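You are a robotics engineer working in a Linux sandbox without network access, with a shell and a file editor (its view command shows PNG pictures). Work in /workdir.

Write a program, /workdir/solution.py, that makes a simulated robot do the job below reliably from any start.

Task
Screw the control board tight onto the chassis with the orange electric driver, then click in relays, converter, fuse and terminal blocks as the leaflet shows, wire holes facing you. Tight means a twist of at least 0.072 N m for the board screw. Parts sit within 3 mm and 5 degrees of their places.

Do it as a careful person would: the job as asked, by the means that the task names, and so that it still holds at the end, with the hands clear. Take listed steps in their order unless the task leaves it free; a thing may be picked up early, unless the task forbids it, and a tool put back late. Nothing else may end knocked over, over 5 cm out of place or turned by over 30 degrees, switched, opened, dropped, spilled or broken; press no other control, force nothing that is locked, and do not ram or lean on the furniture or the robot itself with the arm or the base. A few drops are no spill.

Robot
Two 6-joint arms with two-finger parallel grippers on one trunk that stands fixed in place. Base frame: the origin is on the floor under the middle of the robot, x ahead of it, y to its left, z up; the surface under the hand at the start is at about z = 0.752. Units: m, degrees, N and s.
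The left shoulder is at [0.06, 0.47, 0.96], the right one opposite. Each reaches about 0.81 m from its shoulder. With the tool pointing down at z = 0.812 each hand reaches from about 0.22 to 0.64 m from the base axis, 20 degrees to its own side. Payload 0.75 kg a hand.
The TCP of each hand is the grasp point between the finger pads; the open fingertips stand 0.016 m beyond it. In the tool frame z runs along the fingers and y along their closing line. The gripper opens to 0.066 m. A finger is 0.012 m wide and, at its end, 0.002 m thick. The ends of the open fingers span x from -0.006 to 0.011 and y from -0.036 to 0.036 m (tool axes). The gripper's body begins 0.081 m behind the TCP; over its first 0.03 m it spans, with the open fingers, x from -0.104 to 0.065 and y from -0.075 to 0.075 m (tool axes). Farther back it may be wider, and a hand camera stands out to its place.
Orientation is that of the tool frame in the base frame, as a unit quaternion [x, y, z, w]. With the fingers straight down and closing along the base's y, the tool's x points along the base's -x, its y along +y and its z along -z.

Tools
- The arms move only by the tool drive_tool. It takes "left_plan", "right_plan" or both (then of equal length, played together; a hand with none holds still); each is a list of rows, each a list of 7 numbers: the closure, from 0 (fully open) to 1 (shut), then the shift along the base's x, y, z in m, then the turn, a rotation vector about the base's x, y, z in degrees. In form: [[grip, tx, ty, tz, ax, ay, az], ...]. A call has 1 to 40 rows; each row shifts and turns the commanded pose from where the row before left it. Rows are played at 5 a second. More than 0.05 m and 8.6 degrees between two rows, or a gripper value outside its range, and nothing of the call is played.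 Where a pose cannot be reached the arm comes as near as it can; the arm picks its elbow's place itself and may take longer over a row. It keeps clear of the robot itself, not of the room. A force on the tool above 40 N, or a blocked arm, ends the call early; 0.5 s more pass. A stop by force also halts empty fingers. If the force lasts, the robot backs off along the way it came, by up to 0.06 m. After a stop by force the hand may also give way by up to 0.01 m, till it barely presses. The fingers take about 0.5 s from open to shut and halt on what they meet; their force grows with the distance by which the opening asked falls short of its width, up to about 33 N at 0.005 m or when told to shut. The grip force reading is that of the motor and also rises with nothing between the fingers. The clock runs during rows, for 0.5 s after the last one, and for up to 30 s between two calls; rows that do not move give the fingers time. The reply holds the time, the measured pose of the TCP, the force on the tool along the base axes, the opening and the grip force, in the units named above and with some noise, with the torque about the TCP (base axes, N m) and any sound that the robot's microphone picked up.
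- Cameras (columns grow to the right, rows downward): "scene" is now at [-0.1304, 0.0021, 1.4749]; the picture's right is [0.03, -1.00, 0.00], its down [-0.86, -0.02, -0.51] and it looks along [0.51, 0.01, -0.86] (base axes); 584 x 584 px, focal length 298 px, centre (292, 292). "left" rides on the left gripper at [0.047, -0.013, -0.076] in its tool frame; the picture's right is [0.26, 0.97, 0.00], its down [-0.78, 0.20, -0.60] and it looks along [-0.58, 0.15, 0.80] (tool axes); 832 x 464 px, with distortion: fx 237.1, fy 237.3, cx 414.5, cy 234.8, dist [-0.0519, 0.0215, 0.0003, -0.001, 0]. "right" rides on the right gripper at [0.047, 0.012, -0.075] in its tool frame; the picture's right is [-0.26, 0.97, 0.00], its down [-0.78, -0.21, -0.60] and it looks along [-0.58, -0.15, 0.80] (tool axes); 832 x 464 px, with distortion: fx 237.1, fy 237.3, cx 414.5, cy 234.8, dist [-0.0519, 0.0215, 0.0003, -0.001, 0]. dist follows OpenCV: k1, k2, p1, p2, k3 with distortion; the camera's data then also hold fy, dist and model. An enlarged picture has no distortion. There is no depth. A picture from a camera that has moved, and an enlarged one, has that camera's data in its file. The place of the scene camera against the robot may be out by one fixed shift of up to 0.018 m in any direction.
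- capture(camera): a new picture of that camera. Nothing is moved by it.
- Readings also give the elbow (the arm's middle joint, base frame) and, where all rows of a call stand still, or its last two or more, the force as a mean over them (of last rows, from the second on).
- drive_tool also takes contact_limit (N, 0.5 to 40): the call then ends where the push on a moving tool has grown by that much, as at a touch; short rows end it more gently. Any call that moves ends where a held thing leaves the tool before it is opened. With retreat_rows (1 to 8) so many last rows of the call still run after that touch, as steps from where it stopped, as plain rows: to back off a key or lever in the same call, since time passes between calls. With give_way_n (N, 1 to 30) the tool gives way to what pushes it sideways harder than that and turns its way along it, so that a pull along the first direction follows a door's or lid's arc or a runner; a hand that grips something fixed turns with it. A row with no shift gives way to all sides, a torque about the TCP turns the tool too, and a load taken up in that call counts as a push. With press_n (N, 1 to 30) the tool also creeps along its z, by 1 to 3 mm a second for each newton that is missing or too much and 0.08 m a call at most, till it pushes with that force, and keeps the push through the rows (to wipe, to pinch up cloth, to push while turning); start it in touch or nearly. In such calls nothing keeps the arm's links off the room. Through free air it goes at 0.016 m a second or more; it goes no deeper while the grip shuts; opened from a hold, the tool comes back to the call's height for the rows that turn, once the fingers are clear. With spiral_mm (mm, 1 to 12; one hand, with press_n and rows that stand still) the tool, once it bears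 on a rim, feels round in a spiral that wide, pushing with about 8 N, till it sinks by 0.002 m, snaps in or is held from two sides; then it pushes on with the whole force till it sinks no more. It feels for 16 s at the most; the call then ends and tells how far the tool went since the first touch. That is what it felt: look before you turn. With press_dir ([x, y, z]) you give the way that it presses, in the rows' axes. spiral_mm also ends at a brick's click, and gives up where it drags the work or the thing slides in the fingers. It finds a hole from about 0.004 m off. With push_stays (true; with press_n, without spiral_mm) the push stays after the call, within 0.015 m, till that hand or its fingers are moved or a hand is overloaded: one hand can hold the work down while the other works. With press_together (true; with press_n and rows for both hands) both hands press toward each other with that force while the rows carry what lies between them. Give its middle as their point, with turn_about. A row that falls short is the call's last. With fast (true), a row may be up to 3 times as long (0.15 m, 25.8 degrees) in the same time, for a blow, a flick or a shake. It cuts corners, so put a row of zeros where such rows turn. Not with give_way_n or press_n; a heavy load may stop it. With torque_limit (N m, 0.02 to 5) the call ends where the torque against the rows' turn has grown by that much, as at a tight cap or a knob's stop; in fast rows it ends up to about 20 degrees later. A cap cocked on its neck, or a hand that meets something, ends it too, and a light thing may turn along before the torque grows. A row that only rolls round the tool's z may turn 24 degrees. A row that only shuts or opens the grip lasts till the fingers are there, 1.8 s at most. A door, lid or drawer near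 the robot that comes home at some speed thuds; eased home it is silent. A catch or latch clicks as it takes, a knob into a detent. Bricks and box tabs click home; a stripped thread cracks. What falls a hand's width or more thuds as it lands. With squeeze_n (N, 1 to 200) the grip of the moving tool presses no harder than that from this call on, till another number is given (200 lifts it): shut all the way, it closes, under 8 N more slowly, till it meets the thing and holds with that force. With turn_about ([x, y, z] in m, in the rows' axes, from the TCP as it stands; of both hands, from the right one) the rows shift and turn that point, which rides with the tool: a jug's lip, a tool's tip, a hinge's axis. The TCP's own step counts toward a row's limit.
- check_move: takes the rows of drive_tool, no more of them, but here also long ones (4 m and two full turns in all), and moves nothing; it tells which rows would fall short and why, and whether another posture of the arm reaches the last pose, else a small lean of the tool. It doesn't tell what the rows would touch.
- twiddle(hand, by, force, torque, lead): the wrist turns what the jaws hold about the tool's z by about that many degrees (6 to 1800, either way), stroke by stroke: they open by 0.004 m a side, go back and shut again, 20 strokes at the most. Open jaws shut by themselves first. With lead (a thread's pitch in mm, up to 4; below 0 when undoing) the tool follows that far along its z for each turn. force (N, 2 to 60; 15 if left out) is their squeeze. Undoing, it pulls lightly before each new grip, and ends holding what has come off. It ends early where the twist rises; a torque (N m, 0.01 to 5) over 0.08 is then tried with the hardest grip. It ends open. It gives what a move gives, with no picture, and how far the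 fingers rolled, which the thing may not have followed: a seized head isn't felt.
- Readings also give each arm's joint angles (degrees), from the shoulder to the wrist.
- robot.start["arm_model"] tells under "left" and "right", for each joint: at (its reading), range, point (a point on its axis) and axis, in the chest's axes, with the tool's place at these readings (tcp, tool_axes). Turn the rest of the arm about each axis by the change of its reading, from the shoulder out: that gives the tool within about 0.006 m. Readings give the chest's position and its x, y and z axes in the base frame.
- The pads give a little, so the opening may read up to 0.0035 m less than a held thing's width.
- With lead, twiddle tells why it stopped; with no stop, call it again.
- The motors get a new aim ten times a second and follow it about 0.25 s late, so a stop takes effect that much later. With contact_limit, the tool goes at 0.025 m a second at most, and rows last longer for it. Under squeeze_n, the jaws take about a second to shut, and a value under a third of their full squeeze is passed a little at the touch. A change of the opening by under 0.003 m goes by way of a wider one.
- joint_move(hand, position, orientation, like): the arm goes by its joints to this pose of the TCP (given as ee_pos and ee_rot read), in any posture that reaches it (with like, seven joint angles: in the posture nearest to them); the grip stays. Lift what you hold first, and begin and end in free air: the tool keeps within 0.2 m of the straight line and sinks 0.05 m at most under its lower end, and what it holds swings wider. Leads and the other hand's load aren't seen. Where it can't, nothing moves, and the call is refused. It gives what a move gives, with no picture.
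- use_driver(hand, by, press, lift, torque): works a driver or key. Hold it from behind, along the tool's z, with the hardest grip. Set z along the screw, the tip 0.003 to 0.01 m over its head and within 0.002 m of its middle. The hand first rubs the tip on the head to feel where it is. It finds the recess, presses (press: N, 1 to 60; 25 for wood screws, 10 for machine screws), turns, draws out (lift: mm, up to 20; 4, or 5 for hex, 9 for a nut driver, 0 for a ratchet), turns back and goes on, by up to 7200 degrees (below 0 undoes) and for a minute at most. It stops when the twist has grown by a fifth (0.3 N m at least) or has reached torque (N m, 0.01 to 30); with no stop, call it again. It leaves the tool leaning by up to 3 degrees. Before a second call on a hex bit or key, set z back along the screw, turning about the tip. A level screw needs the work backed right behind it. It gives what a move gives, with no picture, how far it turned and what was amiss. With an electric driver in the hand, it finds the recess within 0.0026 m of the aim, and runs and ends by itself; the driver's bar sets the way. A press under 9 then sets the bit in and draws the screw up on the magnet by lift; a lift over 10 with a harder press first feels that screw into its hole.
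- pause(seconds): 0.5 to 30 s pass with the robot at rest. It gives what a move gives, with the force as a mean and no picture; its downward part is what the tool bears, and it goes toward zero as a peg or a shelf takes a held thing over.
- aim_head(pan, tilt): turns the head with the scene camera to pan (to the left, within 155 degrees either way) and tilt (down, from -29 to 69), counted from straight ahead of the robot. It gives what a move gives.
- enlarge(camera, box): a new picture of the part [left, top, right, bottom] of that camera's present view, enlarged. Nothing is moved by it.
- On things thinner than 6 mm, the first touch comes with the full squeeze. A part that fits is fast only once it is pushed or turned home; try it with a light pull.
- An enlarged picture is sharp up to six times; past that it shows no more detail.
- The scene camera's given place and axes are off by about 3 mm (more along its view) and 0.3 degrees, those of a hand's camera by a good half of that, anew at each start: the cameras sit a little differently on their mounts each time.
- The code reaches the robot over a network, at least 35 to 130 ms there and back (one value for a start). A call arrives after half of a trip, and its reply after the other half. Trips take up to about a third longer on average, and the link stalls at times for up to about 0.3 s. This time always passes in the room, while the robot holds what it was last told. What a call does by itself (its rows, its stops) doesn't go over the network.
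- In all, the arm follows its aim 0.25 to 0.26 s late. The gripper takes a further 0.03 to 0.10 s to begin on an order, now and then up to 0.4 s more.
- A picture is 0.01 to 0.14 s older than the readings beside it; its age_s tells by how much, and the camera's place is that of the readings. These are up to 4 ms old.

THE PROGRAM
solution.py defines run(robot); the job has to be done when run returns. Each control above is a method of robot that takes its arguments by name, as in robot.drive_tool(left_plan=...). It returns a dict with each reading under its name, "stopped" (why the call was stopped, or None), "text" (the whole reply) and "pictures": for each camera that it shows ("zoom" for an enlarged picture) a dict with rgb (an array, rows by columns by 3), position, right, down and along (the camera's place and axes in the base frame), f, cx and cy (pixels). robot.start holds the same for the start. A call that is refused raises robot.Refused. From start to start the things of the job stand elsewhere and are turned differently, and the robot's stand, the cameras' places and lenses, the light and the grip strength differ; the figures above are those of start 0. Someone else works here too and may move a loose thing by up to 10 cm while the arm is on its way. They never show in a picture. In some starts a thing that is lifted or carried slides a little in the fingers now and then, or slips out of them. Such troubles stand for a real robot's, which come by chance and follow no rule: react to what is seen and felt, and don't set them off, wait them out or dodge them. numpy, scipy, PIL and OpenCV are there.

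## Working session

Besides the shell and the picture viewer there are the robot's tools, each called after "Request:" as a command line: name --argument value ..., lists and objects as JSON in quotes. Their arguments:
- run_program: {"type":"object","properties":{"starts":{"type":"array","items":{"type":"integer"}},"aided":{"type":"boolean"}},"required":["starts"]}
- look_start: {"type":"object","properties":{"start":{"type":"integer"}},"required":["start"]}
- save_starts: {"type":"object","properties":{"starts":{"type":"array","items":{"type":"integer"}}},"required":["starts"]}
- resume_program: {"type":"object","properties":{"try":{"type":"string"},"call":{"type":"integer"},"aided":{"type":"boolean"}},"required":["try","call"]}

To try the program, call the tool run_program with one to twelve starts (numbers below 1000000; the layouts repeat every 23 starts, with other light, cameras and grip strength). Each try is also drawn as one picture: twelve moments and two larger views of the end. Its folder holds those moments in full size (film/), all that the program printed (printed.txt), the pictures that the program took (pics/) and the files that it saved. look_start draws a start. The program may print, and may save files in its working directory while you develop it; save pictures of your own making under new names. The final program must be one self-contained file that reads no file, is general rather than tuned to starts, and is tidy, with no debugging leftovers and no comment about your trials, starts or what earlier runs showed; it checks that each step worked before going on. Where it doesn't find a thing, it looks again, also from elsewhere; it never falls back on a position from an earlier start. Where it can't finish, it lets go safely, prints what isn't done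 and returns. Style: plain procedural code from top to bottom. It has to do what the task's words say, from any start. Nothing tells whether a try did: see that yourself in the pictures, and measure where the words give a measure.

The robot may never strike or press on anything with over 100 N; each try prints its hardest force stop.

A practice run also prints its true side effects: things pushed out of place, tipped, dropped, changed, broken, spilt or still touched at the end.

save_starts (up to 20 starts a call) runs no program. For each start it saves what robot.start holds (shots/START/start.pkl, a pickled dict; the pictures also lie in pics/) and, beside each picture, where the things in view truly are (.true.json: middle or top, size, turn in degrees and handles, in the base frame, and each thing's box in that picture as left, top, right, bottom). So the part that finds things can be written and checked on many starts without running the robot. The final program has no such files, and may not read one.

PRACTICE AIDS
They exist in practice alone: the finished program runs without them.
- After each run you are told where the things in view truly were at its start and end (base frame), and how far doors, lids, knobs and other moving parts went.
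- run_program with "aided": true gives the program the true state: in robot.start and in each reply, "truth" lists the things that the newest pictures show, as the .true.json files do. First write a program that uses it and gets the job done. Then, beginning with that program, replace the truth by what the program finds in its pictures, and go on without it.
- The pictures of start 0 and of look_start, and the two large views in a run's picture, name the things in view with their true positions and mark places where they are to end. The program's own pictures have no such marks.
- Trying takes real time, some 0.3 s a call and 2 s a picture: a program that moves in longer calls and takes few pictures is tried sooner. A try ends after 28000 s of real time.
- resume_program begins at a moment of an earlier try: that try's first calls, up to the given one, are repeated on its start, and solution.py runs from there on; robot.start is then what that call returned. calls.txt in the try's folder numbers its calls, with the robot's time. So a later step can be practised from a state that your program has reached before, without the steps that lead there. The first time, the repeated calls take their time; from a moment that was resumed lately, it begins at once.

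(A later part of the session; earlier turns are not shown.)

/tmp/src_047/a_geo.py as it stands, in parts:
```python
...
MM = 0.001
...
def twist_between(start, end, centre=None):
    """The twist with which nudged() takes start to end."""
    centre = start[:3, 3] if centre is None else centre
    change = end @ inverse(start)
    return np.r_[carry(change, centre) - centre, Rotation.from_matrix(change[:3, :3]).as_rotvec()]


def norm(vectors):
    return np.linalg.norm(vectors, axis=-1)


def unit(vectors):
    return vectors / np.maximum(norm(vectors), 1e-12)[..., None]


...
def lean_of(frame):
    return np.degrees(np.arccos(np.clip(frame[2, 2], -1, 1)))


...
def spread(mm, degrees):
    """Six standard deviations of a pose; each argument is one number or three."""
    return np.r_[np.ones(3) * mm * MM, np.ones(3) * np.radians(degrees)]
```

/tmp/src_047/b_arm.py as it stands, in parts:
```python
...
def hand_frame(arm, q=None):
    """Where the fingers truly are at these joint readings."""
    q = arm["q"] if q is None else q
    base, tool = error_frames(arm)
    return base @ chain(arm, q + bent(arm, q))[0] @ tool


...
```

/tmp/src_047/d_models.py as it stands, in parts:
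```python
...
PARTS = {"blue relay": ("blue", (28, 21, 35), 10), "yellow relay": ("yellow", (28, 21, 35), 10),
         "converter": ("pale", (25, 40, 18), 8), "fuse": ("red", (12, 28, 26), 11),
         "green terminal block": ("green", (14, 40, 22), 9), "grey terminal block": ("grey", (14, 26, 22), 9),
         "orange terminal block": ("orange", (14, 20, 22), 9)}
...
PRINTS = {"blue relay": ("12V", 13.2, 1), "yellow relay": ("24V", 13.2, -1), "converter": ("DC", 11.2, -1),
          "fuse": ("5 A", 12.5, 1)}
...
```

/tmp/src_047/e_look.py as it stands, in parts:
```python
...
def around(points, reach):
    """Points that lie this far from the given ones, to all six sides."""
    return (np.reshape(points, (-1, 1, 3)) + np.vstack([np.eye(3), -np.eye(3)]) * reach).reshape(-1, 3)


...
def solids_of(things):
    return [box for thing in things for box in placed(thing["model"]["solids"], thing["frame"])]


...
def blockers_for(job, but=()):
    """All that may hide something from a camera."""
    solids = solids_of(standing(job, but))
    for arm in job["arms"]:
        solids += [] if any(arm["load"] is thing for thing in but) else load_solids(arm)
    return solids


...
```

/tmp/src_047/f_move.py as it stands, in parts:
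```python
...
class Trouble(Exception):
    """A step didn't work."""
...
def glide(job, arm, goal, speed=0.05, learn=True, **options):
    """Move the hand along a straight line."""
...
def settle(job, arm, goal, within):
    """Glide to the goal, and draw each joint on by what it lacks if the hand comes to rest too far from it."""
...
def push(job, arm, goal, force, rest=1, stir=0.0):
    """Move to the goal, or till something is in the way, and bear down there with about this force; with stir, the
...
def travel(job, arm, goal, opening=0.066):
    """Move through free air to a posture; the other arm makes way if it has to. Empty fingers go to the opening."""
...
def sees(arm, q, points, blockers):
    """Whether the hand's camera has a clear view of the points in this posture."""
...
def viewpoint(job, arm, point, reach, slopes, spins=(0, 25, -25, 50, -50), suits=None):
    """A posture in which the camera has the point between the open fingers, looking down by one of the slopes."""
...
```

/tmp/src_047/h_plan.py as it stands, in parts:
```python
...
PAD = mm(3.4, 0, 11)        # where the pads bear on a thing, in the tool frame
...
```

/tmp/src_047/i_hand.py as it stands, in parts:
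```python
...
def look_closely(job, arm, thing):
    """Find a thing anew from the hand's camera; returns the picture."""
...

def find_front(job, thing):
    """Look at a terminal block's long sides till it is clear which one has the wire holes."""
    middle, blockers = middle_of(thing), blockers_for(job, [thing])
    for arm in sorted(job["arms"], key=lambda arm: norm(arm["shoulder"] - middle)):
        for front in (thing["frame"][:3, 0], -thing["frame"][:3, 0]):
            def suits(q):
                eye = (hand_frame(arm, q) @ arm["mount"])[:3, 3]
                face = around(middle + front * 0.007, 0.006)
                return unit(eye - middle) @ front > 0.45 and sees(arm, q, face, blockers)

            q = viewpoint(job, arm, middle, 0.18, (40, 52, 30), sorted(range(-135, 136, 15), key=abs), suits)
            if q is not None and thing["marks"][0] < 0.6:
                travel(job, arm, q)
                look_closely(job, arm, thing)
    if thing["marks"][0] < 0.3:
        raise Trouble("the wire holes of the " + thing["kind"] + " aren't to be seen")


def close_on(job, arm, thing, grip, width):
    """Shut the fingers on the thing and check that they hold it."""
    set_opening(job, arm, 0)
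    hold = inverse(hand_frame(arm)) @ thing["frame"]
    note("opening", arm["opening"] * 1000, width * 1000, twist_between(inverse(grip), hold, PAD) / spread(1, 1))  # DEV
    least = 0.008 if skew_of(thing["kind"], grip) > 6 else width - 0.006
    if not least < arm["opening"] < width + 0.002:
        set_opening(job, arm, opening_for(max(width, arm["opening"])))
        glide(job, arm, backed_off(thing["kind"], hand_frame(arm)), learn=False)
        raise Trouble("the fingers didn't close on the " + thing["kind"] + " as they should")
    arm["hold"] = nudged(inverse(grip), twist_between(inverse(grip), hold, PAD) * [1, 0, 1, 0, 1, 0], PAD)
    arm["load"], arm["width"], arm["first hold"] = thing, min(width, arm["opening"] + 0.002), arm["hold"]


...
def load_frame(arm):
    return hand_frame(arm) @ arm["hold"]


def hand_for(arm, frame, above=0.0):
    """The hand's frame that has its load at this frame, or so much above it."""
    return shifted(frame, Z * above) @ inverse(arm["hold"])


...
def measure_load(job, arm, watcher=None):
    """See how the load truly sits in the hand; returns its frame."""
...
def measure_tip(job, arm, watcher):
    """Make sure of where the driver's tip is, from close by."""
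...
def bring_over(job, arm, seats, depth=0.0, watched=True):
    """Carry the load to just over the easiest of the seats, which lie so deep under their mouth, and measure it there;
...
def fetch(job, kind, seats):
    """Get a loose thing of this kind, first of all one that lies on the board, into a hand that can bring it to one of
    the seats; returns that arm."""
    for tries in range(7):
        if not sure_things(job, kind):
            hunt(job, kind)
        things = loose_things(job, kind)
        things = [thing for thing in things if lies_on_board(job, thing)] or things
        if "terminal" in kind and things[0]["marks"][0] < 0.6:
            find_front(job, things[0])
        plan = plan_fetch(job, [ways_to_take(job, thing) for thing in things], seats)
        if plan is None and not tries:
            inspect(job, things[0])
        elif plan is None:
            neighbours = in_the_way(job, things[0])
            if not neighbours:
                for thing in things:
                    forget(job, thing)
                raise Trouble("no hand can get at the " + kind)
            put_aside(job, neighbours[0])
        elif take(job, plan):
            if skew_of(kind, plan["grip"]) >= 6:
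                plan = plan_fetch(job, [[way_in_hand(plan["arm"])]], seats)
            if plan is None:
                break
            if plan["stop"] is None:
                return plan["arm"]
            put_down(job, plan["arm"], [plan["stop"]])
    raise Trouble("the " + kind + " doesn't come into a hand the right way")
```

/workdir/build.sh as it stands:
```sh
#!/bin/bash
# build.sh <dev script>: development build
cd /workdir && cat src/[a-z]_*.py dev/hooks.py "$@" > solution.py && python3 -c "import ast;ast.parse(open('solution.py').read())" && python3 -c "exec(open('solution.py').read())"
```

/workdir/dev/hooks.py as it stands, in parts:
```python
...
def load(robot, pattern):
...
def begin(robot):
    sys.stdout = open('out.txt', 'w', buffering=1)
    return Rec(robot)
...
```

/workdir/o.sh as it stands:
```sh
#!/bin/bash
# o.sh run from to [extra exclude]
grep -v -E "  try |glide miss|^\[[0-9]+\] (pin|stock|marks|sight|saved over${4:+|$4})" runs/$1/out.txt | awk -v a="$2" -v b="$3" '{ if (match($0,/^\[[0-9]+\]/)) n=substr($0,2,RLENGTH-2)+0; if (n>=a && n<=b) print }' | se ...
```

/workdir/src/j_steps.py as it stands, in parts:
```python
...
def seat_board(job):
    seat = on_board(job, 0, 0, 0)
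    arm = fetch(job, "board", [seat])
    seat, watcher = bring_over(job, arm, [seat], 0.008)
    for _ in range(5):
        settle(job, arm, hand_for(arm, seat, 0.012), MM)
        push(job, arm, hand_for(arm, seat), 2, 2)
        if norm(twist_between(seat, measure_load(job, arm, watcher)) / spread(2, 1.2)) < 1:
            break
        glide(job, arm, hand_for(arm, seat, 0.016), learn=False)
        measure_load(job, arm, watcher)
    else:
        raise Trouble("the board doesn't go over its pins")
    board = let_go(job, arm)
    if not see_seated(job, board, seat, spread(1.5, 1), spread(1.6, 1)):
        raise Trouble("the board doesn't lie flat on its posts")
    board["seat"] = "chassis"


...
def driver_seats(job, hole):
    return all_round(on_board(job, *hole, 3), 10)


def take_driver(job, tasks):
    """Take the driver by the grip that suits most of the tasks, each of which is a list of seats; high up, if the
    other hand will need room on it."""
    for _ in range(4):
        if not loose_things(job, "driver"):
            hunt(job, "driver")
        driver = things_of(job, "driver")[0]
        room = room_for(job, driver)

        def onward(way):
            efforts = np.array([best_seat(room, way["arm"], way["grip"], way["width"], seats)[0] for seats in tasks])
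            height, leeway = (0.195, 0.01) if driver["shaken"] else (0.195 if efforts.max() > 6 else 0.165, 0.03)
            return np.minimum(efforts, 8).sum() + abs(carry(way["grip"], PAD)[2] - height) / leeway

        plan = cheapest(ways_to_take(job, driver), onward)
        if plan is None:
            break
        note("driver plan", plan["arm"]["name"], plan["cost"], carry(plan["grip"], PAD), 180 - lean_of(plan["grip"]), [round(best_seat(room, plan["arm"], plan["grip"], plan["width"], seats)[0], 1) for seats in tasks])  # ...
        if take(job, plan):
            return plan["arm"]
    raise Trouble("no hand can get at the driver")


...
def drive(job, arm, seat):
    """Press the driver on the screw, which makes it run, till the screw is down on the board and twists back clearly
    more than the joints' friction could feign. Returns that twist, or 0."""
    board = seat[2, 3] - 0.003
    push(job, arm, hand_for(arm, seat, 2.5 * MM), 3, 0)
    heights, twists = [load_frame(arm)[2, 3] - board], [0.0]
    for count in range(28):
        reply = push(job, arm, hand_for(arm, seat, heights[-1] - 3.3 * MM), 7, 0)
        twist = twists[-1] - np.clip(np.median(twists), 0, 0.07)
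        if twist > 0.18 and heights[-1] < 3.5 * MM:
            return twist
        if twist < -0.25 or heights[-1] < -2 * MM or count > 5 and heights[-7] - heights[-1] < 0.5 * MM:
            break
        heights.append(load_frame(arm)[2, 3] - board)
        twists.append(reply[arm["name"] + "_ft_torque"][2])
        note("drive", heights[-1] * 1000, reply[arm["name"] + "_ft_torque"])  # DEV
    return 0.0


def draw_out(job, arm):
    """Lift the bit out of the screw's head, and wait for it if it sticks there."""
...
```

View /workdir/view/a.jpg

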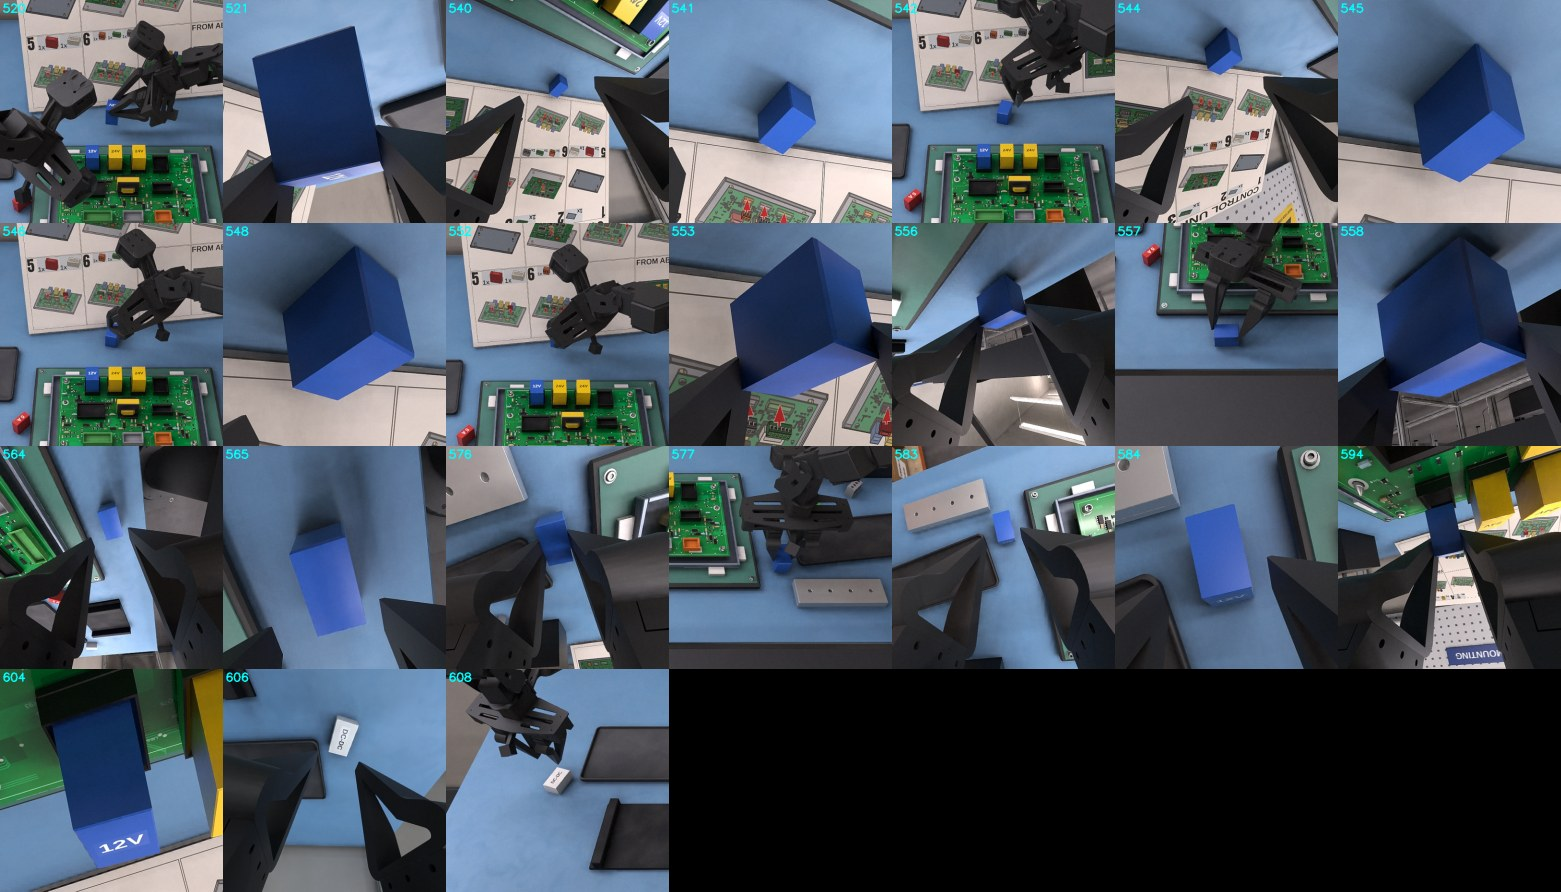

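```bash
cd /workdir && grep -n "^PARTS" -A8 src/d_models.py && python3 - <<'E'
import sys
sys.path.insert(0,'dev'); from sub import *
s=open('src/i_hand.py').read()
a=s.index('def find_front');b=s.index('def close_on')
s=s[:a]+'''def find_front(job, thing):
    """Look at those sides of a part that may have its wire holes or, if it lies, its print, till its front is known."""
    (centre, half), = solids_of([thing])
    middle, blockers = centre[:3, 3], blockers_for(job, [thing])
    axis = 2 if thing["kind"] in PRINTS else 0
    for arm in sorted(job["arms"], key=lambda arm: norm(arm["shoulder"] - middle)):
        for side in (centre[:3, axis], -centre[:3, axis]):
            def suits(q):
                eye = (hand_frame(arm, q) @ arm["mount"])[:3, 3]
                face = around(middle + side * half[axis], 0.006)
                return unit(eye - middle) @ side > 0.45 and sees(arm, q, face, blockers)

            q = viewpoint(job, arm, middle, 0.18, (40, 52, 30), sorted(range(-135, 136, 15), key=abs), suits)
            if q is not None and thing["marks"][0] < 0.6:
                travel(job, arm, q)
                look_closely(job, arm, thing)
    if thing["marks"][0] < 0.3 and thing["kind"] not in PRINTS:
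        raise Trouble("the wire holes of the " + thing["kind"] + " aren't to be seen")


'''+s[b:]
open('src/i_hand.py','w').write(s)
sub('src/i_hand.py','''        if "terminal" in kind and things[0]["marks"][0] < 0.6:
            find_front(job, things[0])
''','''        for thing in things if kind in PARTS else ():
            if thing["marks"][0] < 0.6 and (kind not in PRINTS or 45 < lean_of(thing["frame"]) < 135):
                find_front(job, thing)
''')
E
cat > dev/e18.py <<'E'

import traceback, json
def run(robot):
    real = sys.stdout
    robot = begin(robot)
    cfg = json.load(open('/workdir/dev/cfg.json'))
    job = load(robot, cfg['resume']); out = []
    try:
        arm = next(a for a in job['arms'] if a['load'])
        seat, watcher = bring_over(job, arm, driver_seats(job, tuple(cfg['hole'])), 0.007)
        board = seat[2, 3] - 0.003
        for F in cfg['forces']:
            measure_tip(job, arm, watcher)
            settle(job, arm, hand_for(arm, seat, 0.009), MM)
            push(job, arm, hand_for(arm, seat, 2.5 * MM), 3, 0)
            h = load_frame(arm)[2, 3] - board; row = []
            for count in range(8):
                r = push(job, arm, hand_for(arm, seat, h - 3.3 * MM), F, 0)
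                h = load_frame(arm)[2, 3] - board
                d = (load_frame(arm) - seat)[:2, 3] * 1000
                row.append('%4.1f %5.2f (%2.0f,%2.0f)' % (h * 1000, r[arm['name'] + '_ft_torque'][2], *d))
                if h < -0.004: break
            draw_out(job, arm)
            old = arm['hold']; measure_load(job, arm, watcher)
            out.append('F%2d ' % F + ' | '.join(row) + ' slid ' + str((twist_between(old, arm['hold'], PAD) / spread(1, 1)).round(1)))
            glide(job, arm, hand_for(arm, seat, 0.013))
    except Exception:
        out.append(traceback.format_exc())
    sys.stdout = real
    print('\n'.join(out))
E
echo '{"resume":"047_start253/job_0322_step11.pkl","hole":[63,-100],"forces":[7,11,14,7,11,14,7,11,14]}' > dev/cfg.json; ./build.sh dev/e18.py
```

```text
16:PARTS = {"blue relay": ("blue", (28, 21, 35), 10), "yellow relay": ("yellow", (28, 21, 35), 10),
17-         "converter": ("pale", (25, 40, 18), 8), "fuse": ("red", (12, 28, 26), 11),
18-         "green terminal block": ("green", (14, 40, 22), 9), "grey terminal block": ("grey", (14, 26, 22), 9),
19-         "orange terminal block": ("orange", (14, 20, 22), 9)}
20-# The print on the parts' tops: its letters, their width, and whether they are lighter (1) or darker (-1) than the part.
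21-PRINTS = {"blue relay": ("12V", 13.2, 1), "yellow relay": ("24V", 13.2, -1), "converter": ("DC", 11.2, -1),
22-          "fuse": ("5 A", 12.5, 1)}
23-# The leaflet's plan, in its order.
24-SOCKETS = [("blue relay", 48.3, 56.3), ("yellow relay", 48.3, 19), ("yellow relay", 48.3, -19),
```

Request:
resume_program --try "047_start253" --call 322 --aided true

```text
start 253: the program ran to its end; ended at 641 s after 180 calls; force stops 0; side effects: mount driver power is still touched; picture: runs/050_start253/film.png
truly, at the start (base frame, m): control board middle [0.374, 0.239, 0.775], turned -86.0 degrees; board screw middle [0.313, -0.168, 0.75], turned 0.0 degrees; board screw middle [0.329, -0.235, 0.75], turned 98.0 degrees; blue relay middle [0.425, 0.432, 0.757], turned 49.0 degrees; yellow relay middle [0.588, 0.327, 0.761], turned -63.0 degrees; yellow relay middle [0.499, 0.501, 0.757], turned -95.0 degrees; blue relay middle [0.273, -0.005, 0.757], turned 63.0 degrees; white converter middle [0.594, 0.108, 0.749], turned 131.0 degrees; red fuse carrier middle [0.702, 0.248, 0.753], turned -32.0 degrees; grey terminal block middle [0.561, -0.081, 0.751], turned -171.0 degrees; green terminal block middle [0.376, -0.221, 0.751], turned 4.0 degrees; orange terminal block middle [0.589, -0.192, 0.751], turned -65.0 degrees; control chassis middle [0.43, -0.05, 0.765], turned -90.0 degrees; relay tray middle [0.55, 0.295, 0.744], turned -89.0 degrees; electric cross screwdriver middle [0.574, -0.338, 0.899], turned -90.0 degrees; way bar (green end pushed in: it drives in; red: o middle [0.569, -0.338, 0.848], slid to 0.005 (shut -0.005, open 0.005)
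truly, at the end (base frame, m): control board middle [0.43, -0.05, 0.785], turned -90.0 degrees; blue relay middle [0.425, 0.432, 0.757], turned 49.0 degrees; yellow relay middle [0.588, 0.327, 0.761], turned -63.0 degrees; yellow relay middle [0.499, 0.501, 0.757], turned -95.0 degrees; blue relay middle [0.273, -0.005, 0.757], turned 63.0 degrees; white converter middle [0.594, 0.108, 0.749], turned 131.0 degrees; red fuse carrier middle [0.702, 0.248, 0.753], turned -32.0 degrees; grey terminal block middle [0.561, -0.081, 0.751], turned -171.0 degrees; green terminal block middle [0.376, -0.221, 0.751], turned 4.0 degrees; orange terminal block middle [0.589, -0.192, 0.751], turned -65.0 degrees; electric cross screwdriver middle [0.492, -0.149, 0.94], turned -160.0 degrees; way bar (green end pushed in: it drives in; red: o middle [0.49, -0.145, 0.889], slid to 0.005 (shut -0.005, open 0.005); control chassis middle [0.43, -0.05, 0.765], turned -90.0 degrees; electric cross screwdriver shaft middle [0.492, -0.149, 0.836], turned to -28969.8 degrees (shut 0.0, open 360.0); board rest middle [0.374, 0.239, 0.75], turned -86.0 degrees; cross screwdriver middle [0.575, -0.424, 0.841], turned -90.0 degrees
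truly, parts that move: way bar (green end pushed in: it drives in; red: o slides from -5 (shut) to 5 (open) mm: 5 at the start, 5 to 5 on the way, 5 at the end; electric cross screwdriver shaft turns from 0 (shut) to 360 (open) degrees: -0 at the start, -28969.8 to -0 on the way, -28969.8 at the end
F 7  0.3  0.01 (-0,-1) |  0.3  0.32 ( 1,-1) |  1.1  0.09 ( 1,-1) |  1.1  0.03 ( 1,-1) |  0.1  1.28 (-0,-1) | -0.1  0.15 ( 2,-1) | -0.1  0.44 (-1,-1) | -0.3  0.20 ( 1,-1) slid [-0.3 -0.2 -1.4 -0.3 -0.2 -0.2]
F11  1.7  0.05 (-1,-1) |  0.3  0.28 (-0,-1) | -0.2  0.39 ( 2,-1) |  0.6  0.04 ( 4,-1) | -0.9  0.22 (-1,-1) | -1.2  0.39 ( 1,-1) | -1.6  0.21 ( 1,-1) | -1.2 -0.01 ( 1,-2) slid [-1.2 -0.8 -2.8 -1.3 -0.9 -0.7]
F14  0.4  0.21 (-1,-1) | -0.2  0.38 ( 2,-0) | -0.4  0.13 (-1,-1) | -0.0  0.03 ( 1,-1) | -1.9  0.14 (-0,-1) | -1.3  0.06 ( 1,-1) | -2.2  0.02 ( 1,-1) | -3.6  0.45 (-0,-2) slid [-1.9 -0.7 -3.5  0.4 -3.5 -0.1]
F 7  1.0 -0.02 (-0,-1) |  1.5  0.04 ( 2,-1) |  0.7 -0.05 (-0,-1) |  1.3  0.01 ( 2,-1) |  1.3 -0.01 ( 3,-1) |  1.2  0.05 ( 0,-1) |  1.0 -0.01 ( 3,-2) |  0.9  0.09 (-0,-2) slid [-0.2 -0.5 -1.  -0.1 -2.6 -0.5]
F11  1.2  0.24 (-0,-1) |  0.5  0.08 ( 1,-1) | -0.1  0.41 ( 1,-1) | -0.3  0.08 ( 1,-1) |  0.1  0.07 ( 3,-1) | -0.8  0.06 (-0,-1) | -1.4  0.50 ( 3,-2) | -1.6  0.10 ( 1,-2) slid [-1.2 -0.1 -2.2 -0.3 -0.4  0.2]
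F14  0.3  0.10 ( 1,-1) | -0.2  0.18 ( 2,-1) |  0.1  0.13 ( 2,-2) | -1.1  0.37 ( 2,-2) | -1.6  0.25 ( 3,-2) | -1.5 -0.05 ( 2,-2) | -2.8  0.47 ( 1,-2) | -2.3  0.01 ( 4,-2) slid [-1.7 -0.2 -2.9  0.1 -0.8  0.7]
F 7  1.1 -0.04 ( 0,-0) |  0.6  0.67 ( 2,-1) |  1.2  0.02 ( 3,-1) |  0.3  0.15 ( 0,-1) |  1.1  0.03 ( 2,-1) |  0.1  0.21 ( 1,-1) |  0.9  0.10 ( 4,-1) |  0.2  0.04 ( 0,-1) slid [-0.2 -0.3 -0.7 -0.5 -1.  -0.3]
F11  0.7  0.20 (-1,-0) |  1.6  0.08 ( 4,-1) |  0.5  0.39 (-2,-1) | -0.0  0.24 ( 2,-1) | -0.4  0.34 ( 1,-1) | -0.6  0.20 ( 1,-1) | -0.9  0.39 ( 2,-1) | -0.6  0.05 ( 1,-1) slid [-1.1 -0.1 -1.8 -0.4 -0.4 -0.1]
F14  1.6 -0.02 (-1,-0) |  1.3  0.03 ( 2,-1) |  0.2  0.07 (-0,-1) | -0.2  0.33 ( 3,-1) |  0.1 -0.03 ( 1,-1) | -1.7  0.10 ( 1,-1) | -2.0  0.06 ( 2,-1) | -2.5  0.30 ( 2,-1) slid [-1.4 -0.  -3.3  0.  -0.6  0.4]
```

```bash
cd /workdir && grep -h "^   #" runs/050_start253/out.txt | head; python3 - <<'E'
import sys
sys.path.insert(0,'dev'); from sub import *
sub('src/j_steps.py','''    """Press the driver on the screw, which makes it run, till the screw is down on the board and twists back clearly
    more than the joints' friction could feign. Returns that twist, or 0."""''','''    """Press the driver on the screw, which makes it run, and harder for the last turns, till the screw is down on the
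    board and twists back clearly more than the joints' friction could feign. Returns that twist, or 0."""''')
sub('src/j_steps.py','''heights[-1] - 3.3 * MM), 7, 0)''','''heights[-1] - 3.3 * MM), 7 if heights[-1] > 3 * MM else 10.5, 0)''')
sub('src/j_steps.py','''    for _ in range(4):
        measure_tip(job, arm, watcher)''','''    for _ in range(5):
        measure_tip(job, arm, watcher)''')
E
cat dev/faults.py; ./o.sh 049_start264 125 310 | grep -v "push\|settle" | cut -c1-140 | head -90
```

```text
FAULT = {'rng': None, 'plan': None, 'now': None}
_travel, _play, _steps_of = travel, play, steps_of
def steps_of(job):
    rng = FAULT['rng'] = np.random.default_rng(int(abs(job['robot'].start['left_ee_pos'][0] * 1e4) + abs(job['robot'].start['right_ee_pos'][1] * 1e7)))
    ks = rng.choice(list(PARTS), 3, replace=False)
    FAULT['plan'] = {'screw': rng.choice([0.1, 0.5, 1.0]), ks[0]: 1.0, ks[1]: rng.uniform(0.4, 0.9), ks[2]: rng.uniform(0.0, 0.4)}
    note('faults', FAULT['plan'])
    return _steps_of(job)
def travel(job, arm, *a, **k):
    if arm['load'] and arm['load']['kind'] in FAULT['plan']: FAULT['now'] = FAULT['plan'].pop(arm['load']['kind'])
    return _travel(job, arm, *a, **k)
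def play(job, arm, aims, grips=None, **o):
    if FAULT['now'] is not None and arm['load']:
        k = max(1, int(FAULT['now'] * len(aims))); share = FAULT['now']; FAULT['now'] = None
        _play(job, arm, list(aims[:k]))
        print('While DROP', arm['load']['kind'], round(share, 2), load_frame(arm)[:3, 3], DEV['n'])
        _play(job, arm, [arm['aim']] * 4, [1 - (arm['width'] + 0.004) / 0.066] * 4)
        _play(job, arm, [arm['aim']], [1.0])
        aims = list(aims[k - 1:]); grips = None
    return _play(job, arm, aims, grips, **o)
[125] ring 1.58 -1.23 True
[125] ring 1.13 -0.887 True
[125] ring 1.15 -0.815 True
[125] saved step06 t=179 cpu=41
[125] STEP 6 set a screw at (-63, 100)
[125] plan screw [0.44 -0.08 0.75] left cost 0.804 pitch 30 width 0.009 skew 0 stop None
[130] close screw 53 73 1.4 [-1.07 -0.35 -0.53 -0.17 -0.19 -0.05]
[132] near 106 0.736 0.782 [0.29 -0.1 -0.3 0.16 -0.08 0.11]
[137] opening 7.6 9 [-2.97 0.46 -2.86 0.09 -0.22 -0.32]
[146] load 49 0.925 [0.05 0.65 -0.68 -1.77 -2.5 0.91] tip [-0.48 1.11 -0.45]
[148] dab 0 [0. 0.] [-0.77 0.2 -0.21]
[150] dab 1 [0.55 -0.09] [-0.89 0.68 -0.24]
[154] load 43 0.878 [0.08 -0.26 -0.18 -0.03 -0.52 0.04] tip [-0.03 -0.25 -0.13]
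[157] dab 2 [1.04 -0.4 ] [-0.03 -0.59 -1.95]
[158] deeper [0.72 -1.2 -4.22]
[164] load 45 0.978 [0.03 -0.27 -0.48 0.4 2.35 -0.24] tip [0.5 -0.37 -0.7 ]
[170] load 44 0.978 [0.05 0.35 0.13 0.62 -0.82 -0.36] tip [-0.1 0.2 0.22]
[173] dab 0 [0. 0.] [-0.22 0.22 -1.66]
[174] deeper [0.48 -0.59 -2. ]
[177] dab 1 [0.3 -0.3] [1.73 0.25 -0.2 ]
[181] load 40 0.87 [0.24 -0.19 -0.43 0.34 2.22 -0.18] tip [0.67 -0.28 -0.65]
[185] dab 2 [-0.59 -0.5 ] [-0.96 -0.41 0.29]
[187] dab 3 [0.04 -0.41] [-0.07 -0.12 -1.46]
[188] deeper [1.08 -0.56 -4.36]
[194] load 37 0.787 [0.69 -1.25 0.09 0.19 1.01 -0.2 ] tip [0.88 -1.31 -0.02]
[200] load 42 0.933 [-0.17 0.72 -0.34 -0.29 0.21 0.2 ] tip [-0.13 0.8 -0.37]
[202] dab 0 [0. 0.] [1.47 -0.79 -0.69]
[204] dab 1 [-0.66 0.36] [-0.79 -0.13 -0.05]
[208] load 39 0.867 [0.08 -0.18 0.02 0.13 0.31 -0.11] tip [0.14 -0.22 -0.01]
[210] dab 2 [-0.11 0.41] [-1.01 0.38 -0.16]
[212] dab 3 [0.44 0.24] [-0.5 -0.06 -0.94]
[214] dab 4 [0.75 0.27] [2.33 -0.7 -0.04]
[218] load 41 0.976 [0.11 0.13 -0.24 -0.26 -0.47 0.17] tip [0.03 0.2 -0.18]
[220] dab 5 [-0.2 0.59] [-0.32 0.07 -1.37]
[221] deeper [0.12 -0.45 -3.37]
[227] load 37 0.841 [0.03 -0.13 -0.19 -0.18 -0.04 0.12] tip [0.02 -0.09 -0.19]
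While trying to set a screw at (-63, 100): the screw doesn't go down its hole
[227] saved trouble t=299 cpu=48
[229] load 26 0.839 [0.05 -0.01 -0.39 -0.45 -0.73 0.32] tip [-0.07 0.11 -0.3 ]
[235] load 32 0.97 [-1.1 0.07 0.45 -0.29 -0.04 0.13] tip [-1.11 0.14 0.45]
[250] plan screw [0.32 -0.11 0.75] left cost 0.493 pitch 22.8 width 0.009 skew 0 stop None
[254] close screw 46 66 1.52 [-0.97 1.33 -0.84 -0.28 -0.07 1.84]
[256] near 81 0.633 0.643 [0.38 -0.3 -0.61 -0.54 0.58 0.04]
[258] opening 7.8 9 [2.23 0.97 0.93 -0.53 0.53 0.09]
[267] load 52 0.703 [-0.95 0.9 -0.52 -2.72 -1.18 1.24] tip [-1.31 1.89 -0.36]
[273] load 69 0.734 [0.61 -0.72 0.2 -1.51 0.37 0.41] tip [0.7 -0.23 0.1 ]
[275] dab 0 [0. 0.] [-0.03 -0.28 -0.57]
[278] dab 1 [0.02 0.33] [-1.38 -0.13 -0.58]
[282] load 71 0.724 [0.22 -0.28 0.09 0.82 -0.96 -0.35] tip [-0.05 -0.56 0.25]
[286] dab 2 [0.64 0.48] [0.37 0.88 -0.92]
[288] dab 3 [0.47 -0.03] [0.12 0.39 -0.91]
[290] dab 4 [0.42 -0.41] [0.72 0.14 -0.96]
[294] load 71 0.763 [0.09 0.16 -0.25 0.59 0.11 -0.21] tip [0.12 -0.04 -0.25]
[297] dab 5 [-0.1 -0.76] [0.09 -0.14 -1.73]
[298] deeper [0.47 -0.4 -3.93]
[302] ring 1.28 -1.52 False
[302] ring 1.76 -2.22 True
[302] ring 1.82 -1.64 True
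[307] ring 1.39 -0.83 True
[307] ring 1 -1.43 True
[307] ring 1.43 -1.21 True
[307] saved step07 t=391 cpu=56
[307] STEP 7 set a screw at (63, -100)
[307] plan screw [0.35 -0.34 0.75] right cost 1.25 pitch 37.5 width 0.009 skew 0 stop None
```

```bash
cd /workdir && echo '{}' > dev/cfg.json && sed -i "s/FAULT\['plan'\] = {'screw': rng.choice(\[0.1, 0.5, 1.0\]), /FAULT['plan'] = {/" dev/faults.py && ./build.sh dev/faults.py dev/full.py
```

```text
(no output)
```

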